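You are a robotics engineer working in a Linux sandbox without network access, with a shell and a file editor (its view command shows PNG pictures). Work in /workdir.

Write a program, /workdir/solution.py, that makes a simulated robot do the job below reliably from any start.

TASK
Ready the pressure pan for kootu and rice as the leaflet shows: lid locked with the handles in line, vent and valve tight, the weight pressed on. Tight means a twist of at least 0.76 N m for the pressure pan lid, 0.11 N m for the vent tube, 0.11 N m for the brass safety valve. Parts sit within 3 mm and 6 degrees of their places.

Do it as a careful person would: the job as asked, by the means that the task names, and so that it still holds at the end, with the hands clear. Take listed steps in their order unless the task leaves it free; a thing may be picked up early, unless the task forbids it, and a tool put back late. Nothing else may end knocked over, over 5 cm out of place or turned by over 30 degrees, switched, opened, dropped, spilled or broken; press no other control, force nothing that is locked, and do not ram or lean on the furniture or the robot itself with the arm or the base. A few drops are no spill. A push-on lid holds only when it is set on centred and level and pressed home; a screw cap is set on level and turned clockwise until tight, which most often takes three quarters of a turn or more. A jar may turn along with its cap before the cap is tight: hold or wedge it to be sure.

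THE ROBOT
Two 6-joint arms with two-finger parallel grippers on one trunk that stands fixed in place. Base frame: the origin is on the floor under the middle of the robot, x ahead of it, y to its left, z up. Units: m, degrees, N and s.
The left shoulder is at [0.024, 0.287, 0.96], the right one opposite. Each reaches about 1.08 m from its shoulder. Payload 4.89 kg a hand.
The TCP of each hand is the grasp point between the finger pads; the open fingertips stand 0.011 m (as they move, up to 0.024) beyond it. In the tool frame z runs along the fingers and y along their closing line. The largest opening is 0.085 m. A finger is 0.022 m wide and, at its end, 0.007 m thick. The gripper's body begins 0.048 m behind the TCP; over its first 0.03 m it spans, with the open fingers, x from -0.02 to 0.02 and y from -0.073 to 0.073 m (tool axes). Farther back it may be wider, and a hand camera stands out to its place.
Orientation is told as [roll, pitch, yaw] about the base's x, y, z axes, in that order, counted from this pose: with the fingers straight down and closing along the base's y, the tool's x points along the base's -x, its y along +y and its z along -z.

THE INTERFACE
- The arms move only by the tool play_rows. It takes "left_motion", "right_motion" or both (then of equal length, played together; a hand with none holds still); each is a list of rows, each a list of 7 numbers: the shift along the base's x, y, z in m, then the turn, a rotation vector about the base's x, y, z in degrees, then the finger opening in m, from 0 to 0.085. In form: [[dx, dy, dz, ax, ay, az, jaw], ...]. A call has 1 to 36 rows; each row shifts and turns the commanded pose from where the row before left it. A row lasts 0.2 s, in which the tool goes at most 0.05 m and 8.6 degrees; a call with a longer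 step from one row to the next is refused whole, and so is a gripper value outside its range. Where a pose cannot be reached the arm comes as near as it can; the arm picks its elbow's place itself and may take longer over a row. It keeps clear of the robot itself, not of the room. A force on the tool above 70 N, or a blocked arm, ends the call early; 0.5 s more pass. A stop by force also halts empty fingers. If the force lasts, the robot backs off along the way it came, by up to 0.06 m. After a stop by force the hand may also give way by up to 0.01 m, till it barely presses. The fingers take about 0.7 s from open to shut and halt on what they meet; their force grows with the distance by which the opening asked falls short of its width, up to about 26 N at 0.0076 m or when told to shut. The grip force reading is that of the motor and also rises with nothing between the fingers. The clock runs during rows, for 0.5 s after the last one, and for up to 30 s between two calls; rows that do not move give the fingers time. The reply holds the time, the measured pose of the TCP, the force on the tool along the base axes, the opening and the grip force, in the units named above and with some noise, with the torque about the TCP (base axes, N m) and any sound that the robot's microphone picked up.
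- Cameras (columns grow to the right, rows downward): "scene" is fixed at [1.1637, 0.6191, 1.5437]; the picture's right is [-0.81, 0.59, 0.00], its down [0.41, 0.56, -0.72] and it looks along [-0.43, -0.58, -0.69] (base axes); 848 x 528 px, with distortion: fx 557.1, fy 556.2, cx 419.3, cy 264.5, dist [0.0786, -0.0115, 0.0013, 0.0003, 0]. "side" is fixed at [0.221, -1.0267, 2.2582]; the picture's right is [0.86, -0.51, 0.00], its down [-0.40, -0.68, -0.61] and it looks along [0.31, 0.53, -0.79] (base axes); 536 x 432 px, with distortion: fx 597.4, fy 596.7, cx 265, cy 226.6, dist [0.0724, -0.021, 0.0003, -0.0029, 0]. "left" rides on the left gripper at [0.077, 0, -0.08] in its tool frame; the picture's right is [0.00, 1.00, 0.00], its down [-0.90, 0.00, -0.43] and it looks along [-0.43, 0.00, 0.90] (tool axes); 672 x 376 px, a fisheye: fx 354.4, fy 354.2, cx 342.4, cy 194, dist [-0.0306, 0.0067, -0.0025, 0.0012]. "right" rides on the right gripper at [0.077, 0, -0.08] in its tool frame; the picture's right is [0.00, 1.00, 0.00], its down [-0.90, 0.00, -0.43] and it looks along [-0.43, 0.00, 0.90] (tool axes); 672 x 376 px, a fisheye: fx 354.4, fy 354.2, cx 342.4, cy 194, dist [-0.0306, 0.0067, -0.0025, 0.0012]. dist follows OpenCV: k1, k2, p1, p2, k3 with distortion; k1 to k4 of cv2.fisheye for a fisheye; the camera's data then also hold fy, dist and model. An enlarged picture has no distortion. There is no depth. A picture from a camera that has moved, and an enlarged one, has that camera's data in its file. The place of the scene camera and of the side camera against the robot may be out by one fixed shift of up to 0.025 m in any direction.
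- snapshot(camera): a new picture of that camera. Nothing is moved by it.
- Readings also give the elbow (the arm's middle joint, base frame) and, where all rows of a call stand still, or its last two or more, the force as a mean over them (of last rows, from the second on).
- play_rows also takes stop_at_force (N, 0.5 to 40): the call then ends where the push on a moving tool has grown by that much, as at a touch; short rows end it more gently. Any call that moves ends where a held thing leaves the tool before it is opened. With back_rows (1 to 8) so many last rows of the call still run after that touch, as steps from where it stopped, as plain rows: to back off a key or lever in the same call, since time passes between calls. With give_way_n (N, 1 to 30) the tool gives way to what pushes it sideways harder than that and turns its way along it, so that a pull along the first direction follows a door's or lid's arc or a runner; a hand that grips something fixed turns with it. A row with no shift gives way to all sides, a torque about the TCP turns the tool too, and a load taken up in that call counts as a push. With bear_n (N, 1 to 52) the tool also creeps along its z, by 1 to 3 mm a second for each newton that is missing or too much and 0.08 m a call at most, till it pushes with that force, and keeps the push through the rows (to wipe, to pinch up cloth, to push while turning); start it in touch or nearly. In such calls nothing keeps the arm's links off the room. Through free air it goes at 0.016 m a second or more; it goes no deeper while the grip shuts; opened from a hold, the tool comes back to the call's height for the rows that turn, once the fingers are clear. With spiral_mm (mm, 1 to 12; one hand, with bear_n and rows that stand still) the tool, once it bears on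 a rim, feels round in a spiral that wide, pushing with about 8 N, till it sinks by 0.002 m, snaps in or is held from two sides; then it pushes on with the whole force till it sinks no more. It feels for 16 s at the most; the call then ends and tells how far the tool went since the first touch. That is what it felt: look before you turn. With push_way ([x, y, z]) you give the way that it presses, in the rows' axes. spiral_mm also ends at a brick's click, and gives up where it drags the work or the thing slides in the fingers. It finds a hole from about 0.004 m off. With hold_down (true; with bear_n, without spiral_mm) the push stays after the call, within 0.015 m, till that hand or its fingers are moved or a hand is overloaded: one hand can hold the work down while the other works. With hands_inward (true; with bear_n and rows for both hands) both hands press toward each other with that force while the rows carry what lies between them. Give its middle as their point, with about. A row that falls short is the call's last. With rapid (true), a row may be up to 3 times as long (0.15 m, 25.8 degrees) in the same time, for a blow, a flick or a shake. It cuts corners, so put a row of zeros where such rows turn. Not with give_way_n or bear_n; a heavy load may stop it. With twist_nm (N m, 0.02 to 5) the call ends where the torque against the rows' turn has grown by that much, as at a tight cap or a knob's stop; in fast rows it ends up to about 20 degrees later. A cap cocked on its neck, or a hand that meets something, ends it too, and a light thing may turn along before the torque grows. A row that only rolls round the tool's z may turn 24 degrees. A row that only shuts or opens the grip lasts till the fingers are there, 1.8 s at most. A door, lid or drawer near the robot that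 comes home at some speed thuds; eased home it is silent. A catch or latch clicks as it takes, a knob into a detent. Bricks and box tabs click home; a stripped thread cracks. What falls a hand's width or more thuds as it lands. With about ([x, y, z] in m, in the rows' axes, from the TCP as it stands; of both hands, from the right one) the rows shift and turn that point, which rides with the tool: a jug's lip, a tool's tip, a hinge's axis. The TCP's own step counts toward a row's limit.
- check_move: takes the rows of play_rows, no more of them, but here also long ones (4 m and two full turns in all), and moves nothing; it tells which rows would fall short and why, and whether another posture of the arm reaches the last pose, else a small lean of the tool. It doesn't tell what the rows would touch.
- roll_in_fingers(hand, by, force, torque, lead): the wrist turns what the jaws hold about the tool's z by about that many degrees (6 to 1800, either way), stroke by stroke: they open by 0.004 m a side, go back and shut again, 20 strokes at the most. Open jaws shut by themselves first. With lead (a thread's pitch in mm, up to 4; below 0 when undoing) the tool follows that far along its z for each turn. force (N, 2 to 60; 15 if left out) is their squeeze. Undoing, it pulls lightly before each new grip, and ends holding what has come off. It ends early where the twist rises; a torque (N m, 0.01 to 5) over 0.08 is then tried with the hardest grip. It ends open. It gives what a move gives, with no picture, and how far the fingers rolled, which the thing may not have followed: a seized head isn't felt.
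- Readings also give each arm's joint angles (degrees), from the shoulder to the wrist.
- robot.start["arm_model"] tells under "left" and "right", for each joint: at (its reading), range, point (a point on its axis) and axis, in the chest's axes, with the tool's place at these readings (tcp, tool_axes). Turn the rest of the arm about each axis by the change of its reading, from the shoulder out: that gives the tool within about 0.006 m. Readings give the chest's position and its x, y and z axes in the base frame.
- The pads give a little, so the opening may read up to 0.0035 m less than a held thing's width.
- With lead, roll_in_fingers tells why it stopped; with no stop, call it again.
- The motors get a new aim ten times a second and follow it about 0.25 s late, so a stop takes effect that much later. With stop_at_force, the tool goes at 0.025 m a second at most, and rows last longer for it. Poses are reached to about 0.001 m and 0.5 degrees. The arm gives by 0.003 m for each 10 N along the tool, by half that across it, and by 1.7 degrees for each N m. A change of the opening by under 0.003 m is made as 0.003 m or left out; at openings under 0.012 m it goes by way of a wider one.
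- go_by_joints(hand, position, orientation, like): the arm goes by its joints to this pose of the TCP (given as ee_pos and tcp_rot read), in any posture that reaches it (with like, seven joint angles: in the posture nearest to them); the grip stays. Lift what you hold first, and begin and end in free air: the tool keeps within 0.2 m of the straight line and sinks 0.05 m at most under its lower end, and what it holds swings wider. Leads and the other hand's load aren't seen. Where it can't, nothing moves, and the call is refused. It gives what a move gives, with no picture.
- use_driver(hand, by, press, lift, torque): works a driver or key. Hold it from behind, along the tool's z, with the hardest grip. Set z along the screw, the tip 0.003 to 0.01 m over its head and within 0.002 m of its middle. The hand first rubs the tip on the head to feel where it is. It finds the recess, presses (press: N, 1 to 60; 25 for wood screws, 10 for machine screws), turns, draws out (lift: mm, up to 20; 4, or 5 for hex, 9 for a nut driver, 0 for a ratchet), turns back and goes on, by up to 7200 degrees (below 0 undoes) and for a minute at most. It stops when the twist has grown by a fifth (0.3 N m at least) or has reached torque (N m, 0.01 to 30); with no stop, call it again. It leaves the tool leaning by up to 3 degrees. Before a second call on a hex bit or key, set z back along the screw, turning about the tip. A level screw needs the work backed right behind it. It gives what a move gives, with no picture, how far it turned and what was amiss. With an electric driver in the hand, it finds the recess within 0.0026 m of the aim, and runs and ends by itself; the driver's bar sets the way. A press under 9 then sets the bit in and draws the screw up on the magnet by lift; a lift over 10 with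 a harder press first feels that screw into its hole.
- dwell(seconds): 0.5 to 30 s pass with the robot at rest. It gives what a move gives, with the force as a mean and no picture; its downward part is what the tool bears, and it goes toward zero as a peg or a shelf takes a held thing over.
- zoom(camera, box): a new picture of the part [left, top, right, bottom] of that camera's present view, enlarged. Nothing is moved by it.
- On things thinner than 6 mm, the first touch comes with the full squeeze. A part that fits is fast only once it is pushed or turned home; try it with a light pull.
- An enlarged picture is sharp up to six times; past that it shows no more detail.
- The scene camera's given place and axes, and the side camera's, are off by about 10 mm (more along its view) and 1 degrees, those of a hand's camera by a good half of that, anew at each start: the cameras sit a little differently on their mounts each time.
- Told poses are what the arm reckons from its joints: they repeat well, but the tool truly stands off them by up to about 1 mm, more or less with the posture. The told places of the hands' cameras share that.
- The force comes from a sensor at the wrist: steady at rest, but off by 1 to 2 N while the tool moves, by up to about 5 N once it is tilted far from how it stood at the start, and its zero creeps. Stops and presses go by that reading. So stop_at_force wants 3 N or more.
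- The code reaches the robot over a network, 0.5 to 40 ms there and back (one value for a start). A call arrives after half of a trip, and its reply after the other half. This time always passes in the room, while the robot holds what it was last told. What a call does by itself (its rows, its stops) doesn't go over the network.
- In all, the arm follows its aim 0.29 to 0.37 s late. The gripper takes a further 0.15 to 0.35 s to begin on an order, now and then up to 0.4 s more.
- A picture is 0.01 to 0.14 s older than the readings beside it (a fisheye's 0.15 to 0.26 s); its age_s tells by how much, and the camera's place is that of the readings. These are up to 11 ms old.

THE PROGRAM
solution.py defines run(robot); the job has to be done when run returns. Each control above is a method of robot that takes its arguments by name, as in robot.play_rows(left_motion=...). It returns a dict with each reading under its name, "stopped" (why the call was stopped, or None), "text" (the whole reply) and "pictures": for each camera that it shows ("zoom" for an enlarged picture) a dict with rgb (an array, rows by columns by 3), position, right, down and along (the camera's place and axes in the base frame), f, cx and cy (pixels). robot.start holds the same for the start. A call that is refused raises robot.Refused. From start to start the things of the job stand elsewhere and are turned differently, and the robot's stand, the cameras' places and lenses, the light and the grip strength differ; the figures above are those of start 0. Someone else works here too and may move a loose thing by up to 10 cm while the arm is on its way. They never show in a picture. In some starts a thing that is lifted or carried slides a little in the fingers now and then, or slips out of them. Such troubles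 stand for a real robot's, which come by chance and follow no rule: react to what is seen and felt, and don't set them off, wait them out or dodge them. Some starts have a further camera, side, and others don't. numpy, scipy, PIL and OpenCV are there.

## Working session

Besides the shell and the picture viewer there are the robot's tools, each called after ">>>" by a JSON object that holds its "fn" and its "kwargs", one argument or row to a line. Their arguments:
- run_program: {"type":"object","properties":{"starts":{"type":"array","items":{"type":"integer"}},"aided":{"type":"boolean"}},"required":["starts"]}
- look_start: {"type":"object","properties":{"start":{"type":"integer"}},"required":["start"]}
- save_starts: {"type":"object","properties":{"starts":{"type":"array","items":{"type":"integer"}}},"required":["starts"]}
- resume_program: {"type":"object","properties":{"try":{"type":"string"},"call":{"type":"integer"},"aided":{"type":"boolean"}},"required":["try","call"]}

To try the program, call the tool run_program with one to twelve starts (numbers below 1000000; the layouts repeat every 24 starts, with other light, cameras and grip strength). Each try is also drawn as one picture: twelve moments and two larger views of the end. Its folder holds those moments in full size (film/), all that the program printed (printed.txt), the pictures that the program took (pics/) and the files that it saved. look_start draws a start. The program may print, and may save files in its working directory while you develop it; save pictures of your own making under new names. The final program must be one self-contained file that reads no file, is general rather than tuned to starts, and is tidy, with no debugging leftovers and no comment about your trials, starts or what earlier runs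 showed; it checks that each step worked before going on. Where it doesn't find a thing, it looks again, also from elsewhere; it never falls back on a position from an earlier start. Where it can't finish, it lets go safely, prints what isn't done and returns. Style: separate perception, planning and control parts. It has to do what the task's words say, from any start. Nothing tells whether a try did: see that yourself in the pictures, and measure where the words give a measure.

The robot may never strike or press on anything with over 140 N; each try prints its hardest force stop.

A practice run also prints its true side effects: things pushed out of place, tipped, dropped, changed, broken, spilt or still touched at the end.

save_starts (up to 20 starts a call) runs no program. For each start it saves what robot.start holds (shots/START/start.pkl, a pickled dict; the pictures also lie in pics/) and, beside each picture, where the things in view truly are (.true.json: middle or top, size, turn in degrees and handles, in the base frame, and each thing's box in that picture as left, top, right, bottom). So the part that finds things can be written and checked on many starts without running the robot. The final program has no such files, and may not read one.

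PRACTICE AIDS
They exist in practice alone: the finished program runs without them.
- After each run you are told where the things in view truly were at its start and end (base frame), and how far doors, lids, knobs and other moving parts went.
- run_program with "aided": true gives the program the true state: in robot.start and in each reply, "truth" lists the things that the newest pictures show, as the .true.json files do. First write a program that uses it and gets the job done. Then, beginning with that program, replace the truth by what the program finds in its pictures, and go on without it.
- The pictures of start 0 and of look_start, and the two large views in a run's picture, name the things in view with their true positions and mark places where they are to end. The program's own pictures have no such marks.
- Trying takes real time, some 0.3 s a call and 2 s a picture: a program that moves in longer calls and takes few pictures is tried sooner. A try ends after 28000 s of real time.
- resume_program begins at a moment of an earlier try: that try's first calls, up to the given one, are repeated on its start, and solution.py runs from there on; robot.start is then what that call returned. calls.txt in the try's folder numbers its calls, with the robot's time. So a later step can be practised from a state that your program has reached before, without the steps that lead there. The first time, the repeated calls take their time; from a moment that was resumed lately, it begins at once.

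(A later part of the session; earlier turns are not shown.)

```bash
cd /workdir && cat src/3_perception.py src/4_planning.py
```

```text
# ======================================================================================
# Perception: shapes are found by their colours and edges, then fitted to the edges
# ======================================================================================

def ramp(value, low, high):
    return np.clip((value - low) / (high - low), 0.0, 1.0)


def told_pose(picture):
    axes = np.column_stack([picture["right"], picture["down"], picture["along"]])
    return Pose(picture["position"], Rotation.from_matrix(axes).as_matrix())


def to_pixels(picture, points):
    """Where points given in a hand camera's own axes lie in its picture."""
    flat = points[..., :2] / np.maximum(points[..., 2:], 1e-4)
    if picture.get("model") == "fisheye":
        radius = norm(flat)[..., None] + 1e-9
        angle = np.arctan(radius)
        flat = flat * angle * np.polyval([*picture["dist"][::-1], 1.0], angle ** 2) / radius
    return flat * [picture["f"], picture.get("fy", picture["f"])] + [picture["cx"], picture["cy"]]


def meets_box(origin, rays, low, high):
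    """Which of the stretches from origin to origin + ray pass through a box."""
    rays = np.where(np.abs(rays) < 1e-9, 1e-9, rays)
    a, b = (low - origin) / rays, (high - origin) / rays
    enter, leave = np.minimum(a, b).max(-1), np.maximum(a, b).min(-1)
    return (enter < leave) & (enter < 1) & (leave > 0)


class View:
    """A picture from a hand camera, with the camera's corrected pose and what blocks its sight."""

    DIRECTIONS = 8

    def __init__(self, picture, correction, tool, opening):
        self.picture, self.tool, self.opening = picture, tool, opening
        self.camera = told_pose(picture) @ correction
        self.size = vec(*picture["rgb"].shape[1::-1])
        self.blocked = np.zeros(picture["rgb"].shape[:2], np.uint8)

    def project(self, points):
        return to_pixels(self.picture, (points - self.camera.p) @ self.camera.R)

    def pixel_size(self, point):
        return norm(point - self.camera.p) / self.picture["f"]

    def block(self, shape, pose):
        """Leave out of later fits the part of the picture that a thing covers."""
        rims = np.vstack([circlet(shape.radius + 0.0007, z, 24) for z in (0, shape.height)])
        pixels = np.clip(self.project(pose @ rims), -5000, 5000).astype(np.int32)
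        cv2.fillConvexPoly(self.blocked, cv2.convexHull(pixels), 1)

    def inside(self, pixels):
        return ((pixels > 3) & (pixels < self.size - 4)).all(-1)

    def nearest(self, image, pixels):
        index = np.clip(np.rint(pixels), 0, self.size - 1).astype(int)
        return image[index[..., 1], index[..., 0]]

    def shows(self, points):
        """Which points lie in the picture and are hidden neither by the hand nor by its load."""
        pixels = self.project(points)
        seen = self.inside(pixels) & (self.nearest(self.blocked, pixels) == 0)
        eye = self.tool.inverse() @ self.camera.p
        rays = (points - self.camera.p) @ self.tool.R
        tip, half = fingertip(self.opening), self.opening / 2
        for side in (vec(1, 1, 1), vec(1, -1, 1)):
            for low, high in (((-0.0118, half - 0.0005, -0.05), (0.0118, half + 0.014, tip + 0.001)),
                              ((-0.02, half, -0.05), (0.02, half + 0.032, tip - 0.037)),
                              ((-0.02, 0, -0.1), (0.02, 0.075, tip - 0.052))):
                seen &= ~meets_box(eye, rays, side * low, side * high)
        return seen

    @cached_property
    def colours(self):
        """For each colour, how surely each pixel has it."""
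        rgb = cv2.GaussianBlur(self.picture["rgb"].astype(np.float32), (0, 0), 1.0)
        r, g, b = np.moveaxis(rgb, -1, 0)
        redness, yellowness = (r - g) / (r + g + 12), (g - b) / (g + b + 12)
        plain = ramp(redness, -0.17, -0.07)
        grey = plain * ramp(redness, 0.17, 0.10) * ramp(yellowness, 0.22, 0.13)
        black = grey * ramp(rgb.max(-1), 115, 75)
        return {"plain": plain, "teal": (1 - plain) * ramp(yellowness, 0.3, 0.15), "black": black,
                "steel": grey * ramp(rgb.max(-1), 55, 90), "red": ramp(redness, 0.17, 0.30),
                "brass": ramp(yellowness, 0.12, 0.28) * ramp(redness, -0.02, 0.03)
                * ramp(redness, 0.28, 0.2),
                "green": ramp(yellowness, 0.1, 0.2) * ramp(redness, 0.06, 0.02),
                "wood": ramp(redness, 0.04, 0.07) * ramp(yellowness, 0.10, 0.15)}

    def colour_match(self, patches, places, rotation):
        """How well a shape's coloured points match the picture at each of many places."""
        match = np.ones(len(places))
        for colour, points in patches:
            pixels = self.project(places[:, None] + points @ rotation.T)
            value = self.nearest(self.colours[colour.split()[-1]], pixels)
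            value = 1 - value if colour.startswith("not") else value
            known = self.inside(pixels)
            if len(places) < 200:
                known = self.shows(places[:, None] + points @ rotation.T)
            match *= ((value * known).sum(1) + 0.3) / (known.sum(1) + 0.6)
        return match

    @cached_property
    def gradients(self):
        """The colour gradient's tensor at each pixel, and the strength of a faint true edge."""
        rgb = cv2.GaussianBlur(self.picture["rgb"].astype(np.float32), (0, 0), 0.9)
        gx, gy = (cv2.Scharr(rgb, cv2.CV_32F, *order) / 32 for order in ((1, 0), (0, 1)))
        tensor = np.dstack([(gx * gx).sum(-1), (gx * gy).sum(-1), (gy * gy).sum(-1)])
        grain = np.sqrt(np.percentile(tensor[::4, ::4, 0] + tensor[::4, ::4, 2], 30))
        return tensor, 2.0 + 1.5 * grain

    def across(self, tensor, nx, ny):
        """The strength of an edge with that normal, in faint edges."""
        xx, xy, yy = tensor[..., 0], tensor[..., 1], tensor[..., 2]
        normal = xx * nx * nx + 2 * xy * nx * ny + yy * ny * ny
        return np.sqrt(np.maximum(normal - 3 * (xx + yy - normal), 0)) / self.gradients[1]

    @cached_property
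    def edge_maps(self):
        angles = np.arange(self.DIRECTIONS, dtype=np.float32) * np.pi / self.DIRECTIONS
        strengths = [self.across(self.gradients[0], np.cos(a), np.sin(a)) for a in angles]
        return np.dstack([s / (s + 2) for s in strengths]).astype(np.float32)

    def normals(self, points, tangents):
        along = unit(self.project(points + 1e-4 * tangents) - self.project(points))
        return along[..., ::-1] * [1, -1]

    def edge_match(self, maps, points, tangents):
        """The mean edge strength under each row of points."""
        pixels, normals = self.project(points), self.normals(points, tangents)
        angle = np.arctan2(normals[..., 1], normals[..., 0])
        direction = np.rint(angle * self.DIRECTIONS / np.pi).astype(int) % self.DIRECTIONS
        index = np.clip(np.rint(pixels), 0, self.size - 1).astype(int)
        return (maps[index[..., 1], index[..., 0], direction] * self.inside(pixels)).mean(-1)

    def soft_edge_maps(self, blur):
        return cv2.GaussianBlur(self.edge_maps, (0, 0), max(0.6, blur))

    def outline(self, shape, pose):
        """The shape's edge points that this picture shows, and their tangents."""
        points, tangents = shape.samples(pose.inverse() @ self.camera.p)
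        points, tangents = pose @ points, tangents @ pose.R.T
        seen = self.shows(points)
        return points[seen], tangents[seen], seen.mean()

    def edge_offsets(self, points, tangents, reach):
        """For each point: its normal, the way to the edge near it (pixels), that edge's strength."""
        normals = self.normals(points, tangents)
        steps = span(2.5 * reach + 1, 0.5)
        probe = (self.project(points)[:, None] + steps[:, None] * normals[:, None]).astype(np.float32)
        tensor = cv2.remap(self.gradients[0], probe[..., 0], probe[..., 1], cv2.INTER_LINEAR)
        strength = self.across(tensor, normals[:, :1], normals[:, 1:])
        before, here, after = strength[:, :-4], strength[:, 2:-2], strength[:, 4:]
        peak = (here >= strength[:, 1:-3]) & (here >= strength[:, 3:-1])
        merit = peak * here / (here + 3) * np.exp(-0.5 * (steps[2:-2] / reach) ** 2)
        best = np.arange(len(points)), merit.argmax(1)
        bend = np.minimum(before[best] - 2 * here[best] + after[best], -1e-3)
        fine = np.clip(0.5 * (before[best] - after[best]) / bend, -0.6, 0.6)
        return normals, steps[2:-2][best[1]] + fine, here[best] * peak[best]


class Fit:
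    """A shape's pose as fitted, with the share of its edges and colours that the pictures bear out."""

    def __init__(self, shape, pose, views):
        self.pose, hits, shown = pose, [np.zeros(1)], []
        for view in views:
            points, tangents, share = view.outline(shape, pose)
            shown.append(share)
            if len(points):
                slack = 0.9 + 0.00012 / view.pixel_size(pose.p)
                _, offsets, strength = view.edge_offsets(points, tangents, slack)
                hits.append((np.abs(offsets) < slack) * ramp(strength, 0.5, 1.3))
        self.edges = np.concatenate(hits).mean() * ramp(max(shown), 0.1, 0.3)
        self.colours = max(view.colour_match(shape.colours + shape.marks, pose.p[None], pose.R)[0]
                           for view in views)
        self.merit = self.edges * np.sqrt(self.colours)
        self.good = self.edges > 0.38
        self.sure = self.good and self.colours > 0.3


# How far a fit may stray from its guess: shifts along x, y, z and turns about them
RESTING = (0.01, 0.01, 0.0003, 0.1, 0.1, 10)
UPRIGHT = (0.01, 0.01, 0.003, 0.2, 0.2, 10)
LOOSE = (0.01, 0.01, 0.006, 6, 6, 10)
ASKEW = (0.02, 0.02, 0.012, 1, 1, 10)         # while the camera's place on its mount is not known


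def refine(views, shape, pose, freedom=RESTING, first_reach=3.0, frame=None):
    """Move a shape from a near guess onto the edges in the views."""
    frame = frame or Pose(pose @ shape.pivot)
    spread = vec(*freedom[:5], freedom[5] if shape.period else 0.01)
    guess, pivot, state = frame.inverse() @ pose, frame.p, np.zeros(6)
    for reach in np.geomspace(first_reach, 1.0, 7):
        stiffness, pull = np.diag(spread ** -2), -state / spread ** 2
        for view in views:
            points, tangents, _ = view.outline(shape, pose)
            if len(points) < 8:
                continue
            normals, offsets, strength = view.edge_offsets(points, tangents, reach)
            pixels = view.project(points)
            slope = np.stack([((view.project(points + 1e-5 * axis) - pixels) * normals).sum(1) / 1e-5
                              for axis in frame.R.T], 1)
            levers = frame.inverse() @ points - state[:3]
            jacobian = np.hstack([slope, np.radians(np.cross(levers, slope))])
            noise = 0.3 + 0.00005 / view.pixel_size(pivot)
            weight = strength ** 2 / (strength ** 2 + 1) / (1 + (offsets / (0.7 * reach)) ** 2) ** 2
            weight *= min(1.0, 30 / len(points)) / noise ** 2
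            stiffness += jacobian.T @ (jacobian * weight[:, None])
            pull += jacobian.T @ (weight * offsets)
        state = state + np.linalg.solve(stiffness, pull)
        pose = frame @ Pose(state[:3], turn(state[3:])) @ guess
    return Fit(shape, pose, views)


def best_apart(places, scores, distance, count):
    """The indices of the best scores whose places lie apart."""
    scores, chosen = scores.copy(), []
    while len(chosen) < count and scores.max() > 0:
        chosen.append(scores.argmax())
        scores[norm(places - places[chosen[-1]]) < distance] = 0
    return chosen


def locate(view, shape, guess, within=0.008, yaw_within=0.0, freedom=RESTING, heights=(0.0,)):
    """Find a shape near a guessed pose."""
    pixel = view.pixel_size(guess @ shape.pivot)
    step = max(1.5 * pixel, within / 12)
    maps = view.soft_edge_maps(0.45 * step / pixel)
    shifts = grid(span(within, step), span(within, step), heights)
    yaw_step = min(8.0, np.degrees(1.5 * step / shape.radius))
    tried, scores = [], []
    for yaw in span(min(yaw_within, shape.period / 2), yaw_step):
        pose = guess @ level_pose([0, 0, 0], yaw)
        points, tangents, _ = view.outline(shape, pose)
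        if len(points) < 8:
            continue
        every = len(points) // 110 + 1
        edges = view.edge_match(maps, points[::every] + shifts[:, None], tangents[::every])
        colours = view.colour_match(shape.colours + shape.marks, pose.p + shifts, pose.R)
        tried.append(np.c_[shifts, np.full(len(shifts), yaw)])
        scores.append(edges * (0.15 + colours))
    fits = [Fit(shape, guess, [view])]
    if tried:
        tried = np.vstack(tried)
        scale = [1, 1, 1, step / yaw_step]
        for k in best_apart(tried * scale, np.concatenate(scores), 2.5 * step, 2 + len(heights)):
            pose = (guess @ level_pose([0, 0, 0], tried[k, 3])).shifted(tried[k, :3])
            fits.append(refine([view], shape, pose, freedom, max(2.5, step / pixel)))
    return max(fits[1:] or fits, key=lambda fit: fit.merit)


def held_pose(view, shape, guess, pinch, sag):
    """Find a held thing. It may sag by some degrees, and may have slid or swung between the pads."""
    pixel = view.pixel_size(pinch.p)
    maps, reach = view.soft_edge_maps(0.0004 / pixel), max(2.5, 0.0006 / pixel)

    def best_fit(swings, slides, freedom, count):
        tried, scores, shifts = [guess], [np.full(1, 1e-6)], slides @ pinch.R.T
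        for angles in grid(span(sag, 1.5), swings, [0]):
            pose = guess.turned(turn(pinch.R @ angles), pinch.p)
            points, tangents, _ = view.outline(shape, pose)
            if len(points) >= 8:
                every = len(points) // 110 + 1
                scores.append(view.edge_match(maps, points[::every] + shifts[:, None], tangents[::every]))
                tried += [pose.shifted(shift) for shift in shifts]
        places = np.array([np.r_[pose.p, 0.02 * pose.R[:, 2]] for pose in tried])
        return max((refine([view], shape, tried[k], freedom, reach, pinch)
                    for k in best_apart(places, np.concatenate(scores), 0.0015, count)),
                   key=lambda fit: fit.edges - 8 * norm(fit.pose.p - guess.p))

    give, play = 0.05 + sag / 3, 0.001 if shape.radius > 0.03 else 0.0001
    kept = best_fit([0], grid(span(0.001, 0.0005), [0], span(play, 0.001)),
                    (0.0007, 0.0005, play, give, give, give), 3)
    if kept.edges > 0.7:
        return kept
    slid = best_fit(span(24, 6 if shape.height + shape.radius < 0.03 else 2),
                    grid(span(0.008, 0.0008), [0], np.arange(-0.004, 0.013, 0.0016)),
                    (0.0015, 0.0005, 0.002, give, 2, give), 5)
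    return slid if slid.edges > kept.edges + 0.2 else kept


def candidates(view, shape, z, count=3):
    """The likeliest level poses of a shape that rests at height z anywhere in a wide view."""
    step = 0.004 if shape.radius > 0.03 else 0.0025
    ahead = view.camera.R[:, 2]
    middle = view.camera.p + ahead * (z - view.camera.p[2]) / min(ahead[2], -0.3)
    places = grid(middle[0] + span(0.27, step), middle[1] + span(0.36, step), [z])
    places = places[view.shows(places + shape.pivot)]
    if not len(places):
        return []
    colours = view.colour_match(shape.colours, places, np.eye(3))
    likely = np.argsort(-colours)[:9000 if shape.radius > 0.03 else 600]
    places, scores = places[likely], colours[likely]
    if shape.radius > 0.03:
        points, tangents = shape.samples(UP, round_only=True)
        maps = view.soft_edge_maps(0.45 * step / view.pixel_size(middle))
        scores = scores * view.edge_match(maps, places[:, None] + points[::3], tangents[::3])
    fits = [locate(view, shape, Pose(places[k]), step, 180, UPRIGHT)
            for k in best_apart(places, scores, min(0.03, 1.5 * shape.radius), count)]
    return sorted(fits, key=lambda fit: -fit.merit)


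def calibrate(sightings, shape):
    """The camera's true pose against its told one, from views of one resting thing.

    Gives the correction, the thing's pose and the misfit of the worst view (m).
    """
    matches = []
    for view, fit in sightings:
        points, tangents, _ = view.outline(shape, fit.pose)
        normals, offsets, strength = view.edge_offsets(points, tangents, 1.2)
        sure = (strength > 1) & (np.abs(offsets) < 2)
        pixels = view.project(points) + normals * offsets[:, None]
        matches.append((view, told_pose(view.picture), fit.pose.inverse() @ points[sure],
                        pixels[sure], normals[sure] * view.pixel_size(fit.pose.p)))
    first = sightings[0][1].pose

    def unpack(x):
        return (Pose(x[:3], turn(x[3:6])),
                level_pose(first.at_height(shape.rest_z).p + x[6:9], first.yaw + x[9]))

    def misfits(x):
        correction, pose = unpack(x)
        return [((to_pixels(view.picture, (told @ correction).inverse() @ (pose @ points)) - pixels)
                 * normals).sum(1) for view, told, points, pixels, normals in matches]

    spread = vec(*[0.006] * 3, *[0.7] * 3, 0.02, 0.02, 0.0005, 3 if shape.period else 0.01)
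    solved = least_squares(lambda x: np.concatenate(
        [m / (1e-4 * np.sqrt(len(m) / 6)) for m in misfits(x * spread)] + [x]), np.zeros(10))
    worst = max(np.sqrt(np.mean(m ** 2)) for m in misfits(solved.x * spread))
    return (*unpack(solved.x * spread), worst)


def table_map(view, places):
    """For places at the table's height: whether the view shows them, shows wood, shows a tray."""
    pixels, seen = view.project(places), view.shows(places)
    return (seen, seen & (view.nearest(view.colours["wood"], pixels) > 0.5),
            seen & (view.nearest(view.colours["teal"], pixels) > 0.5))


# ======================================================================================
# Planning: reach, grips, routes and where the pan has to stand
# ======================================================================================

ARM_BASES = {"left": vec(0.06, 0.42), "right": vec(0.06, -0.42)}
CAMERA_PLACE = vec(0.077, 0, -0.08)
YAW_LIMIT = 122
LID_FOOT = 0.105                  # the height of the closed lid's foot above the pan's
WEIGHT_FOOT = 0.0205              # that of the weight's foot above the vent tube's


def spare_reach(side, p):
    """How much farther out an upright hand could go at that height."""
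    stretch = np.sqrt(max(0.817 ** 2 - (p[2] - 0.718) ** 2, 0)) + 0.1
    return np.hypot(stretch, 0.134) - norm(p[:2] - ARM_BASES[side])


def within_reach(side, pose, spare=0.006):
    """The pose, drawn in toward the shoulder as far as an upright hand needs."""
    short = max(0.0, spare - spare_reach(side, pose.p))
    return pose.shifted(np.r_[unit(ARM_BASES[side] - pose.p[:2]) * short, 0])


def upright(tool):
    """A tool pose with its axes swapped so that z points up and the yaw is the hand's."""
    return Pose(tool.p, tool.R @ FINGERS_DOWN)


def viewing_pose(target, distance, yaw=0.0, slant=0.0, ahead=17.0, aside=0.0):
    """The tool pose whose camera sees the target so many degrees off the fingers' direction."""
    pose = hand_pose([0, 0, 0], yaw, slant)
    sight = turn([aside, -ahead, 0]) @ UP
    return pose.shifted(target - pose @ (CAMERA_PLACE + distance * sight))


class Grip:
    """How a thing is held: the fingertips' place and the hand's yaw in the thing's frame.

    opening, release: the fingers' gap before and after; hover: the height of the last look;
    sag: how far the thing's own weight may tip it in the fingers;
    droop: how much lower it may come to hang if it slides.
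    """

    def __init__(self, tips, width, opening, release, hover, yaw=0.0, sag=0.0, droop=0.006):
        self.tool = hand_pose(vec(*tips) + UP * fingertip(width), yaw)
        self.pinch = Pose(UP * (fingertip(width) - 0.006))      # in the tool's axes
        self.width, self.opening, self.release = width, opening, release
        self.hover, self.sag, self.droop = hover, sag, droop


WALL_GRIP = Grip((0, -0.0645, 0.031), 0.0038, 0.022, 0.0125, 0.030, sag=6, droop=0.036)
GRIPS = {TRIVET: Grip((-0.0645, 0, 0.086), 0.0221, 0.040, 0.031, 0.030, sag=1.5, droop=0.02),
         RICE: WALL_GRIP,
         CABBAGE: WALL_GRIP,
         COVER: Grip((0, 0, 0.0115), 0.0174, 0.036, 0.030, 0.030),
         LID: Grip((-0.0255, 0, 0.0390), 0.0582, 0.075, 0.072, 0.028, yaw=90, sag=1.5, droop=0.012),
         RED_WASHER: Grip((0, 0, -0.007), 0.0221, 0.036, 0.032, 0.024),
         BLACK_WASHER: Grip((0, 0, -0.007), 0.0259, 0.040, 0.036, 0.024),
         VENT: Grip((0, 0, 0.002), 0.0189, 0.034, 0.028, 0.048),
         VALVE: Grip((0, 0, 0.0025), 0.0250, 0.040, 0.034, 0.026),
         WEIGHT: Grip((0, 0, 0.028), 0.0221, 0.038, 0.036, 0.030)}
LID_HANDLE_GRIP = Grip((0.094, 0, 0.017), 0.0499, 0.062, 0.064, 0.035, yaw=180)
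PAN_HANDLE_WIDTH = 0.0317
PAN_HANDLE_TOOL = hand_pose((0.207, 0, 0.087), 180, 70) @ Pose(-UP * fingertip(PAN_HANDLE_WIDTH))


def hand_hull(opening):
    """Points on the underside of the fingers, knuckles, body and camera, in the tool's axes."""
    tip, half = fingertip(opening), opening / 2

    def both(*ys):
        return np.r_[ys, np.negative(ys)]

    return np.vstack([grid(both(0.011), both(half, half + 0.014), [tip]),
                      grid(span(0.02, 0.02), both(0, half + 0.015, half + 0.03), [tip - 0.040]),
                      grid(span(0.04, 0.02), span(0.06, 0.02), [tip - 0.066]),
                      grid([0.06, 0.08, 0.1], span(0.04, 0.02), [-0.060])])


def columns(shape, pose):
    """A thing as upright cylinders: rows of x, y, radius and top."""
    return np.array([[*(pose @ vec(x, 0, 0))[:2], radius, pose.p[2] + top]
                     for x, radius, top in shape.columns])


def underside(shape):
    return np.vstack([circlet(radius * share, 0, max(6, int(300 * radius * share))) + [x, 0, 0]
                      for x, radius, _ in shape.columns for share in (0.5, 1.0)])


def headroom(points, obstacles, margin):
    """How far the points could sink before one comes within the margin of an obstacle."""
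    near = norm(points[:, None, :2] - obstacles[:, :2]) < obstacles[:, 2] + margin
    return np.where(near, points[:, 2:] - obstacles[:, 3], 1.0).min(initial=1.0)


def clear_above(pose, hull, obstacles):
    return pose.raised(max(0.0, 0.012 - headroom(pose @ hull, obstacles, 0.015)))


def best_turn(side, shape, pose, obstacles):
    """Among the poses in which a thing looks alike, the one whose grip suits the hand best."""
    grip, step = GRIPS[shape], shape.period or 15
    hull = hand_hull(grip.opening)

    def cost(option):
        tool = option @ grip.tool
        yaw = abs(upright(tool).yaw)
        tight = sum(headroom(tool @ hull, obstacles, m) < 0.003 for m in (0.002, 0.006, 0.012, 0.02))
        short = max(0.0, 0.02 - spare_reach(side, tool.p + UP * grip.hover))
        return 1e4 * (yaw > YAW_LIMIT) + 150 * tight + 2e4 * short + yaw

    first = pose if shape.period else pose @ level_pose([0, 0, 0], -pose.yaw)
    return min((first @ level_pose([0, 0, 0], a) for a in range(0, 360, step)), key=cost)


def posture(tool, near_yaw=0.0):
    """A tool pose as place, lean and yaw, in which motions are straight."""
    pose = upright(tool)
    return np.r_[pose.p, swing(pose.R[:, 2]), near_yaw + wrap(pose.yaw - near_yaw)]


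def pose_of(state):
    return Pose(state[:3], turn(state[3:6]) @ turn_z(state[6]) @ FINGERS_DOWN)


def route(side, start, yaw, goal, hull, obstacles):
    """Waypoints that lead up, across at a height that clears the obstacles, and down."""
    z = max(start.p[2], goal.p[2])
    ends = posture(start.at_height(z), yaw), posture(goal.at_height(z))
    z = max(clear_above(pose_of(state), hull, obstacles).p[2] for state in np.linspace(*ends, 30))
    return [within_reach(side, end.at_height(z)) for end in (start, goal)
            if z > end.p[2] + 0.002] + [goal]


def path_rows(start, yaw, waypoints, stride, sweep):
    """The steps (shift, turn) along the waypoints, eased in and out on each stretch."""
    rows, here, last = [], posture(start, yaw), start
    for waypoint in waypoints:
        change = posture(waypoint) - here
        length = max(norm(change[:3]) / stride, (norm(change[3:6]) + abs(change[6])) / sweep)
        shares = np.r_[0.5, np.ones(int(length)), 0.5] if length > 0.5 else np.ones(1)
        for share in np.cumsum(shares) / shares.sum():
            pose = pose_of(here + share * change)
            rows.append(np.r_[pose.p - last.p, turn_vector(pose.R @ last.R.T)])
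            last = pose
        here = here + change
    return rows


def levelled(shape, pose):
    """The level pose nearest to a fitted one."""
    return level_pose(pose @ shape.pivot - shape.pivot, pose.yaw)


def dipped(seat, angle, height):
    """An inner pan with only its far side down on its seat, and its axis over the seat at that height."""
    pose = seat.turned(turn(-angle * seat.R[:, 0]), seat.p + UP * height)
    return pose.raised(seat.p[2] - (pose @ vec(0, 0.062, 0))[2])


def room_in_pan(pan, tool):
    """The shift that keeps the fingers off the pan's wall."""
    outward = (tool.p - pan.p) * [1, 1, 0]
    return -unit(outward) * max(0.0, norm(outward) - 0.063)


def nudging_pose(rice, direction):
    """The shut hand inside the rice pan, leaning off the pan's wall, and its free way to the rice pan's."""
    bearing = np.degrees(np.arctan2(direction[1], direction[0]))
    yaw = wrap(bearing, 180)
    slant = 14 if abs(yaw - bearing) < 1 else -14
    way, half_finger, wall = 0.006, 0.0108, 0.0638
    tips = rice @ vec(0, 0, 0.036) + direction * (wall - half_finger - way)
    return hand_pose(tips, yaw, slant) @ Pose(-UP * fingertip(0)), way


def reach_lacking(pan):
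    """By how much the hands fall short of working upright, with some reach to spare, on a pan there."""
    return max(0.010 - spare_reach("left", pan @ vec(VALVE_SEAT[0], 0, 0.21)),
               0.012 - spare_reach("right", pan @ vec(0, 0, 0.18)), 0.0)


def work_place(pan, places, seen, wood, tray):
    """The nearest pose of the pan, on the table and off the trays, that both hands reach upright."""
    lane = np.abs(places[:, 1] - pan.p[1]) < 0.11
    edge = np.percentile(places[wood & lane, 0], 0.5)
    best, least = pan, np.inf
    for shift in grid(np.arange(0, -0.33, -0.005), span(0.13, 0.005), [0]):
        pose = pan.shifted(shift)
        near = norm(places[:, :2] - pose.p[:2]) < 0.099
        if pose.p[0] < edge + 0.07 or (tray & near).sum() > 2:
            continue
        cost = 20 * reach_lacking(pose) + norm(shift * [1, 1.5, 0])
        if cost < least:
            best, least = pose, cost
    return best
```

```bash
cd /workdir && cat src/5_control.py; cat build.py; cat dev/ed.py; cat lg.sh
```

```text
# ======================================================================================
# Control: one hand with its camera
# ======================================================================================

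class Hand:
    def __init__(self, robot, side):
        self.robot, self.side, self.heard = robot, side, ""
        self.read(robot.start)
        self.jaw = min(self.width, 0.085)
        self.lens = robot.start["pictures"].get(side) or robot.snapshot(camera=side)["pictures"][side]
        self.mount = self.pose.inverse() @ told_pose(self.lens)
        self.correction, self.calibrated = Pose([0, 0, 0]), False
        self.holds, self.load = None, None      # the shape in the fingers, its pose in the tool's axes

    def read(self, reply):
        side = self.side
        angles = Rotation.from_euler("xyz", reply[side + "_tcp_rot"], degrees=True)
        self.pose = Pose(reply[side + "_ee_pos"], angles.as_matrix() @ FINGERS_DOWN)
        self.width = reply[side + "_grip_width"]
        self.force = vec(*reply.get(side + "_mean force", reply[side + "_force"]))
        self.torque = vec(*reply[side + "_wrist_torque"])
        self.heard += str(reply.get("heard") or "")
        joints = reply[side + "_joint angles"]
        self.wound = (joints[-1] - joints[0]) * (1 if side == "left" else -1)
        return reply

    def call(self, control, **arguments):
        return self.read(getattr(self.robot, control)(**arguments))

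    def play(self, rows, **options):
        """Play steps (shift, turn) at the present opening; gives why they were stopped, if so."""
        rows = [[*map(float, row), float(self.jaw)] for row in rows]
        for first in range(0, len(rows), 36):
            reply = self.call("play_rows", **{self.side + "_motion": rows[first:first + 36]}, **options)
            if reply["stopped"]:
                return reply["stopped"]
        return None

    def rest(self, count=2, **options):
        return self.play(np.zeros((count, 6)), **options)

    def go(self, *waypoints, stride=0.045, sweep=8.0):
        """Move through free air."""
        if self.holds:
            stride = min(stride, 0.03)
        for way in (waypoints, waypoints[-1:]):
            stopped = self.play(path_rows(self.pose, self.wound, way, stride, sweep) + [np.zeros(6)] * 2)
            self.feel_load()
            if stopped or norm(self.pose.p - way[-1].p) < 0.002:
                break
        if stopped or norm(self.pose.p - waypoints[-1].p) > 0.004:
            raise Trouble(f"the {self.side} hand did not get there ({stopped or 'out of reach'})")

    def settle(self, pose):
        """Come down onto a place again till the level miss is slight; the arm ignores tiny steps."""
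        for slight in (0.0003, 0.0004, 0.0005, 0.0006):
            miss = (pose.p - self.pose.p) * [1, 1, 0]
            if norm(miss) < slight:
                break
            up, down = np.r_[0.8 * miss + UP * 0.003, 0, 0, 0], vec(0, 0, -0.001, 0, 0, 0)
            self.play([up, down, down, down, np.zeros(6)])

    def rise(self, height):
        self.go(within_reach(self.side, self.pose.raised(height)), stride=0.015)

    def feel(self, shift, force=4.0, stride=0.005, first=()):
        """Shift slowly; tells whether something was met on the way."""
        count = int(norm(shift) / stride) + 1
        rows = [*first] + [np.r_[shift / count, 0, 0, 0]] * count
        goal = self.pose.p + sum(rows)[:3]
        stopped = self.play(rows, stop_at_force=force)
        self.feel_load()
        if not stopped and norm(self.pose.p - goal) > 0.005:
            raise Trouble(f"the {self.side} hand did not get there (out of reach)")
        return stopped is not None

    def lower_to(self, place, force=4.0, stride=0.005):
        """Sink slowly to a height or to a pose right below; tells whether something was met."""
        if not isinstance(place, Pose):
            return self.feel(UP * (place - self.pose.p[2]), force, stride)
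        shift = place.p - self.pose.p
        return self.feel(UP * shift[2], force, stride, [np.r_[shift[:2], 0, 0, 0, 0]])

    def touch_down(self, depth):
        if not self.lower_to(self.pose.p[2] - depth, 3, 0.001):
            raise Trouble(f"the {self.side} hand felt nothing under it")

    def swivel(self, axis_point, angle, sweep=2.0, **options):
        """Turn about the vertical through a point."""
        count = int(abs(angle) / sweep) + 1
        about = [*map(float, (axis_point - self.pose.p)[:2]), 0.0]
        return self.play([vec(0, 0, 0, 0, 0, angle / count)] * count + [np.zeros(6)] * 3,
                         about=about, **options)

    def twist_about(self, axis_point, free_force):
        """The torque on the tool about the vertical through a point."""
        return (self.torque + np.cross(self.pose.p - axis_point, self.force - free_force))[2]

    def open(self, opening):
        self.jaw, self.holds, self.load = opening, None, None
        self.rest()

    def shut(self, shape, pose, width):
        """Close the fingers on a thing at that pose, and make sure that they hold it."""
        self.jaw = 0.0
        self.rest(3)
        if abs(self.width - width) > min(0.003, 0.6 * width):
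            raise Trouble(f"the fingers missed the {shape.name}")
        self.holds, self.load, self.held_width = shape, self.pose.inverse() @ pose, self.width

    def feel_load(self):
        if self.holds and self.width < self.held_width - min(0.005, 0.6 * self.held_width):
            name, self.holds, self.load = self.holds.name, None, None
            raise Trouble(f"the {name} slipped out of the fingers")

    def hull(self):
        points = hand_hull(max(self.width, self.jaw))
        if self.holds not in GRIPS:
            return points
        return np.vstack([points, self.load @ underside(self.holds) + UP * GRIPS[self.holds].droop])

    def look(self, point=None, radius=None):
        """A view from the hand's camera: all of it, or enlarged around a point."""
        if point is None:
            picture = self.robot.snapshot(camera=self.side)["pictures"][self.side]
        else:
            sight = (self.pose @ self.mount @ self.correction).inverse() @ point
            size = vec(*self.lens["rgb"].shape[1::-1])
            half = np.clip(self.lens["f"] * np.arctan2(radius, norm(sight)), 56, size[1] / 2)
            middle = np.clip(to_pixels(self.lens, sight), half, size - half)
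            box = [int(round(v)) for v in (*(middle - half), *(middle + half))]
            picture = self.robot.zoom(camera=self.side, box=box)["pictures"]["zoom"]
        return View(picture, self.correction, self.pose, self.width)


#!/usr/bin/env python3
"""build.py [final] [stop=N] [tries=N] [resume=RUN:STEP]"""
import sys,glob,pickle,base64
o=dict(a.split('=') if '=' in a else (a,1) for a in sys.argv[1:])
s=''.join(open(f).read().rstrip('\n')+'\n\n\n' for f in sorted(glob.glob('/workdir/src/*.py'))).rstrip('\n')+'\n'
if 'final' not in o:
    res=None
    if 'resume' in o:
        r,k=o['resume'].split(':'); a,_,b=r.partition('.'); d=sorted(glob.glob(f'/workdir/runs/{int(a):03d}_start{b or "*"}'))[0]
        c,st=pickle.load(open(d+'/dev.pkl','rb'))['states'][int(k)]; res=(int(k),base64.b64encode(pickle.dumps(st)).decode(),c); print('resume',d.split('/')[-1],'call',c)
    s+=f"\nSPIED=[n for n in ('locate','refine','candidates','held_pose','pair') if n in globals()]; STOP={o.get('stop',99)}; TRIES={o.get('tries',0)}; RESUME={res!r}\n"+open('/workdir/dev/hook.py').read()
open('/workdir/solution.py','w').write(s); compile(s,'s','exec')
def sub(p,a,b,new):
    s=open(p).read(); i=s.index(a); j=s.index(b,i+1) if b else len(s); open(p,'w').write(s[:i]+new+s[j:])
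def rep(p,a,b):
    s=open(p).read(); assert a in s,a; open(p,'w').write(s.replace(a,b))
G,S,P,PL,C,T=['/workdir/src/'+x+'.py' for x in ('1_geometry','2_shapes','3_perception','4_planning','5_control','6_task')]
H='/workdir/dev/hook.py'
#!/bin/bash
# lg.sh RUN [fromstep] [tostep]  : compact log
a=${1%%.*}; b=${1#*.}; [ "$a" = "$1" ] && b="*"; d=$(ls -d runs/$(printf %03d $a)_start$b | head -1)
awk -v a=${2:-0} -v b=${3:-${2:-99}} '/==== STEP/{s=$5} s>=a && s<=b' $d/log.txt | { [ -z "$ALL" ] && grep -v -e candidates -e 'go<move' || cat; } | sed -E 's/ +/ /g; s/\[ /[/g; s/ \]/]/g; s/\. / /g; s/\.\]/]/g; s/stop_at_force/sf/; s/'"'"'//g' | { [ -z "$TQ" ] && sed -E 's/ T \[[^]]*\]//' || cat; }
```

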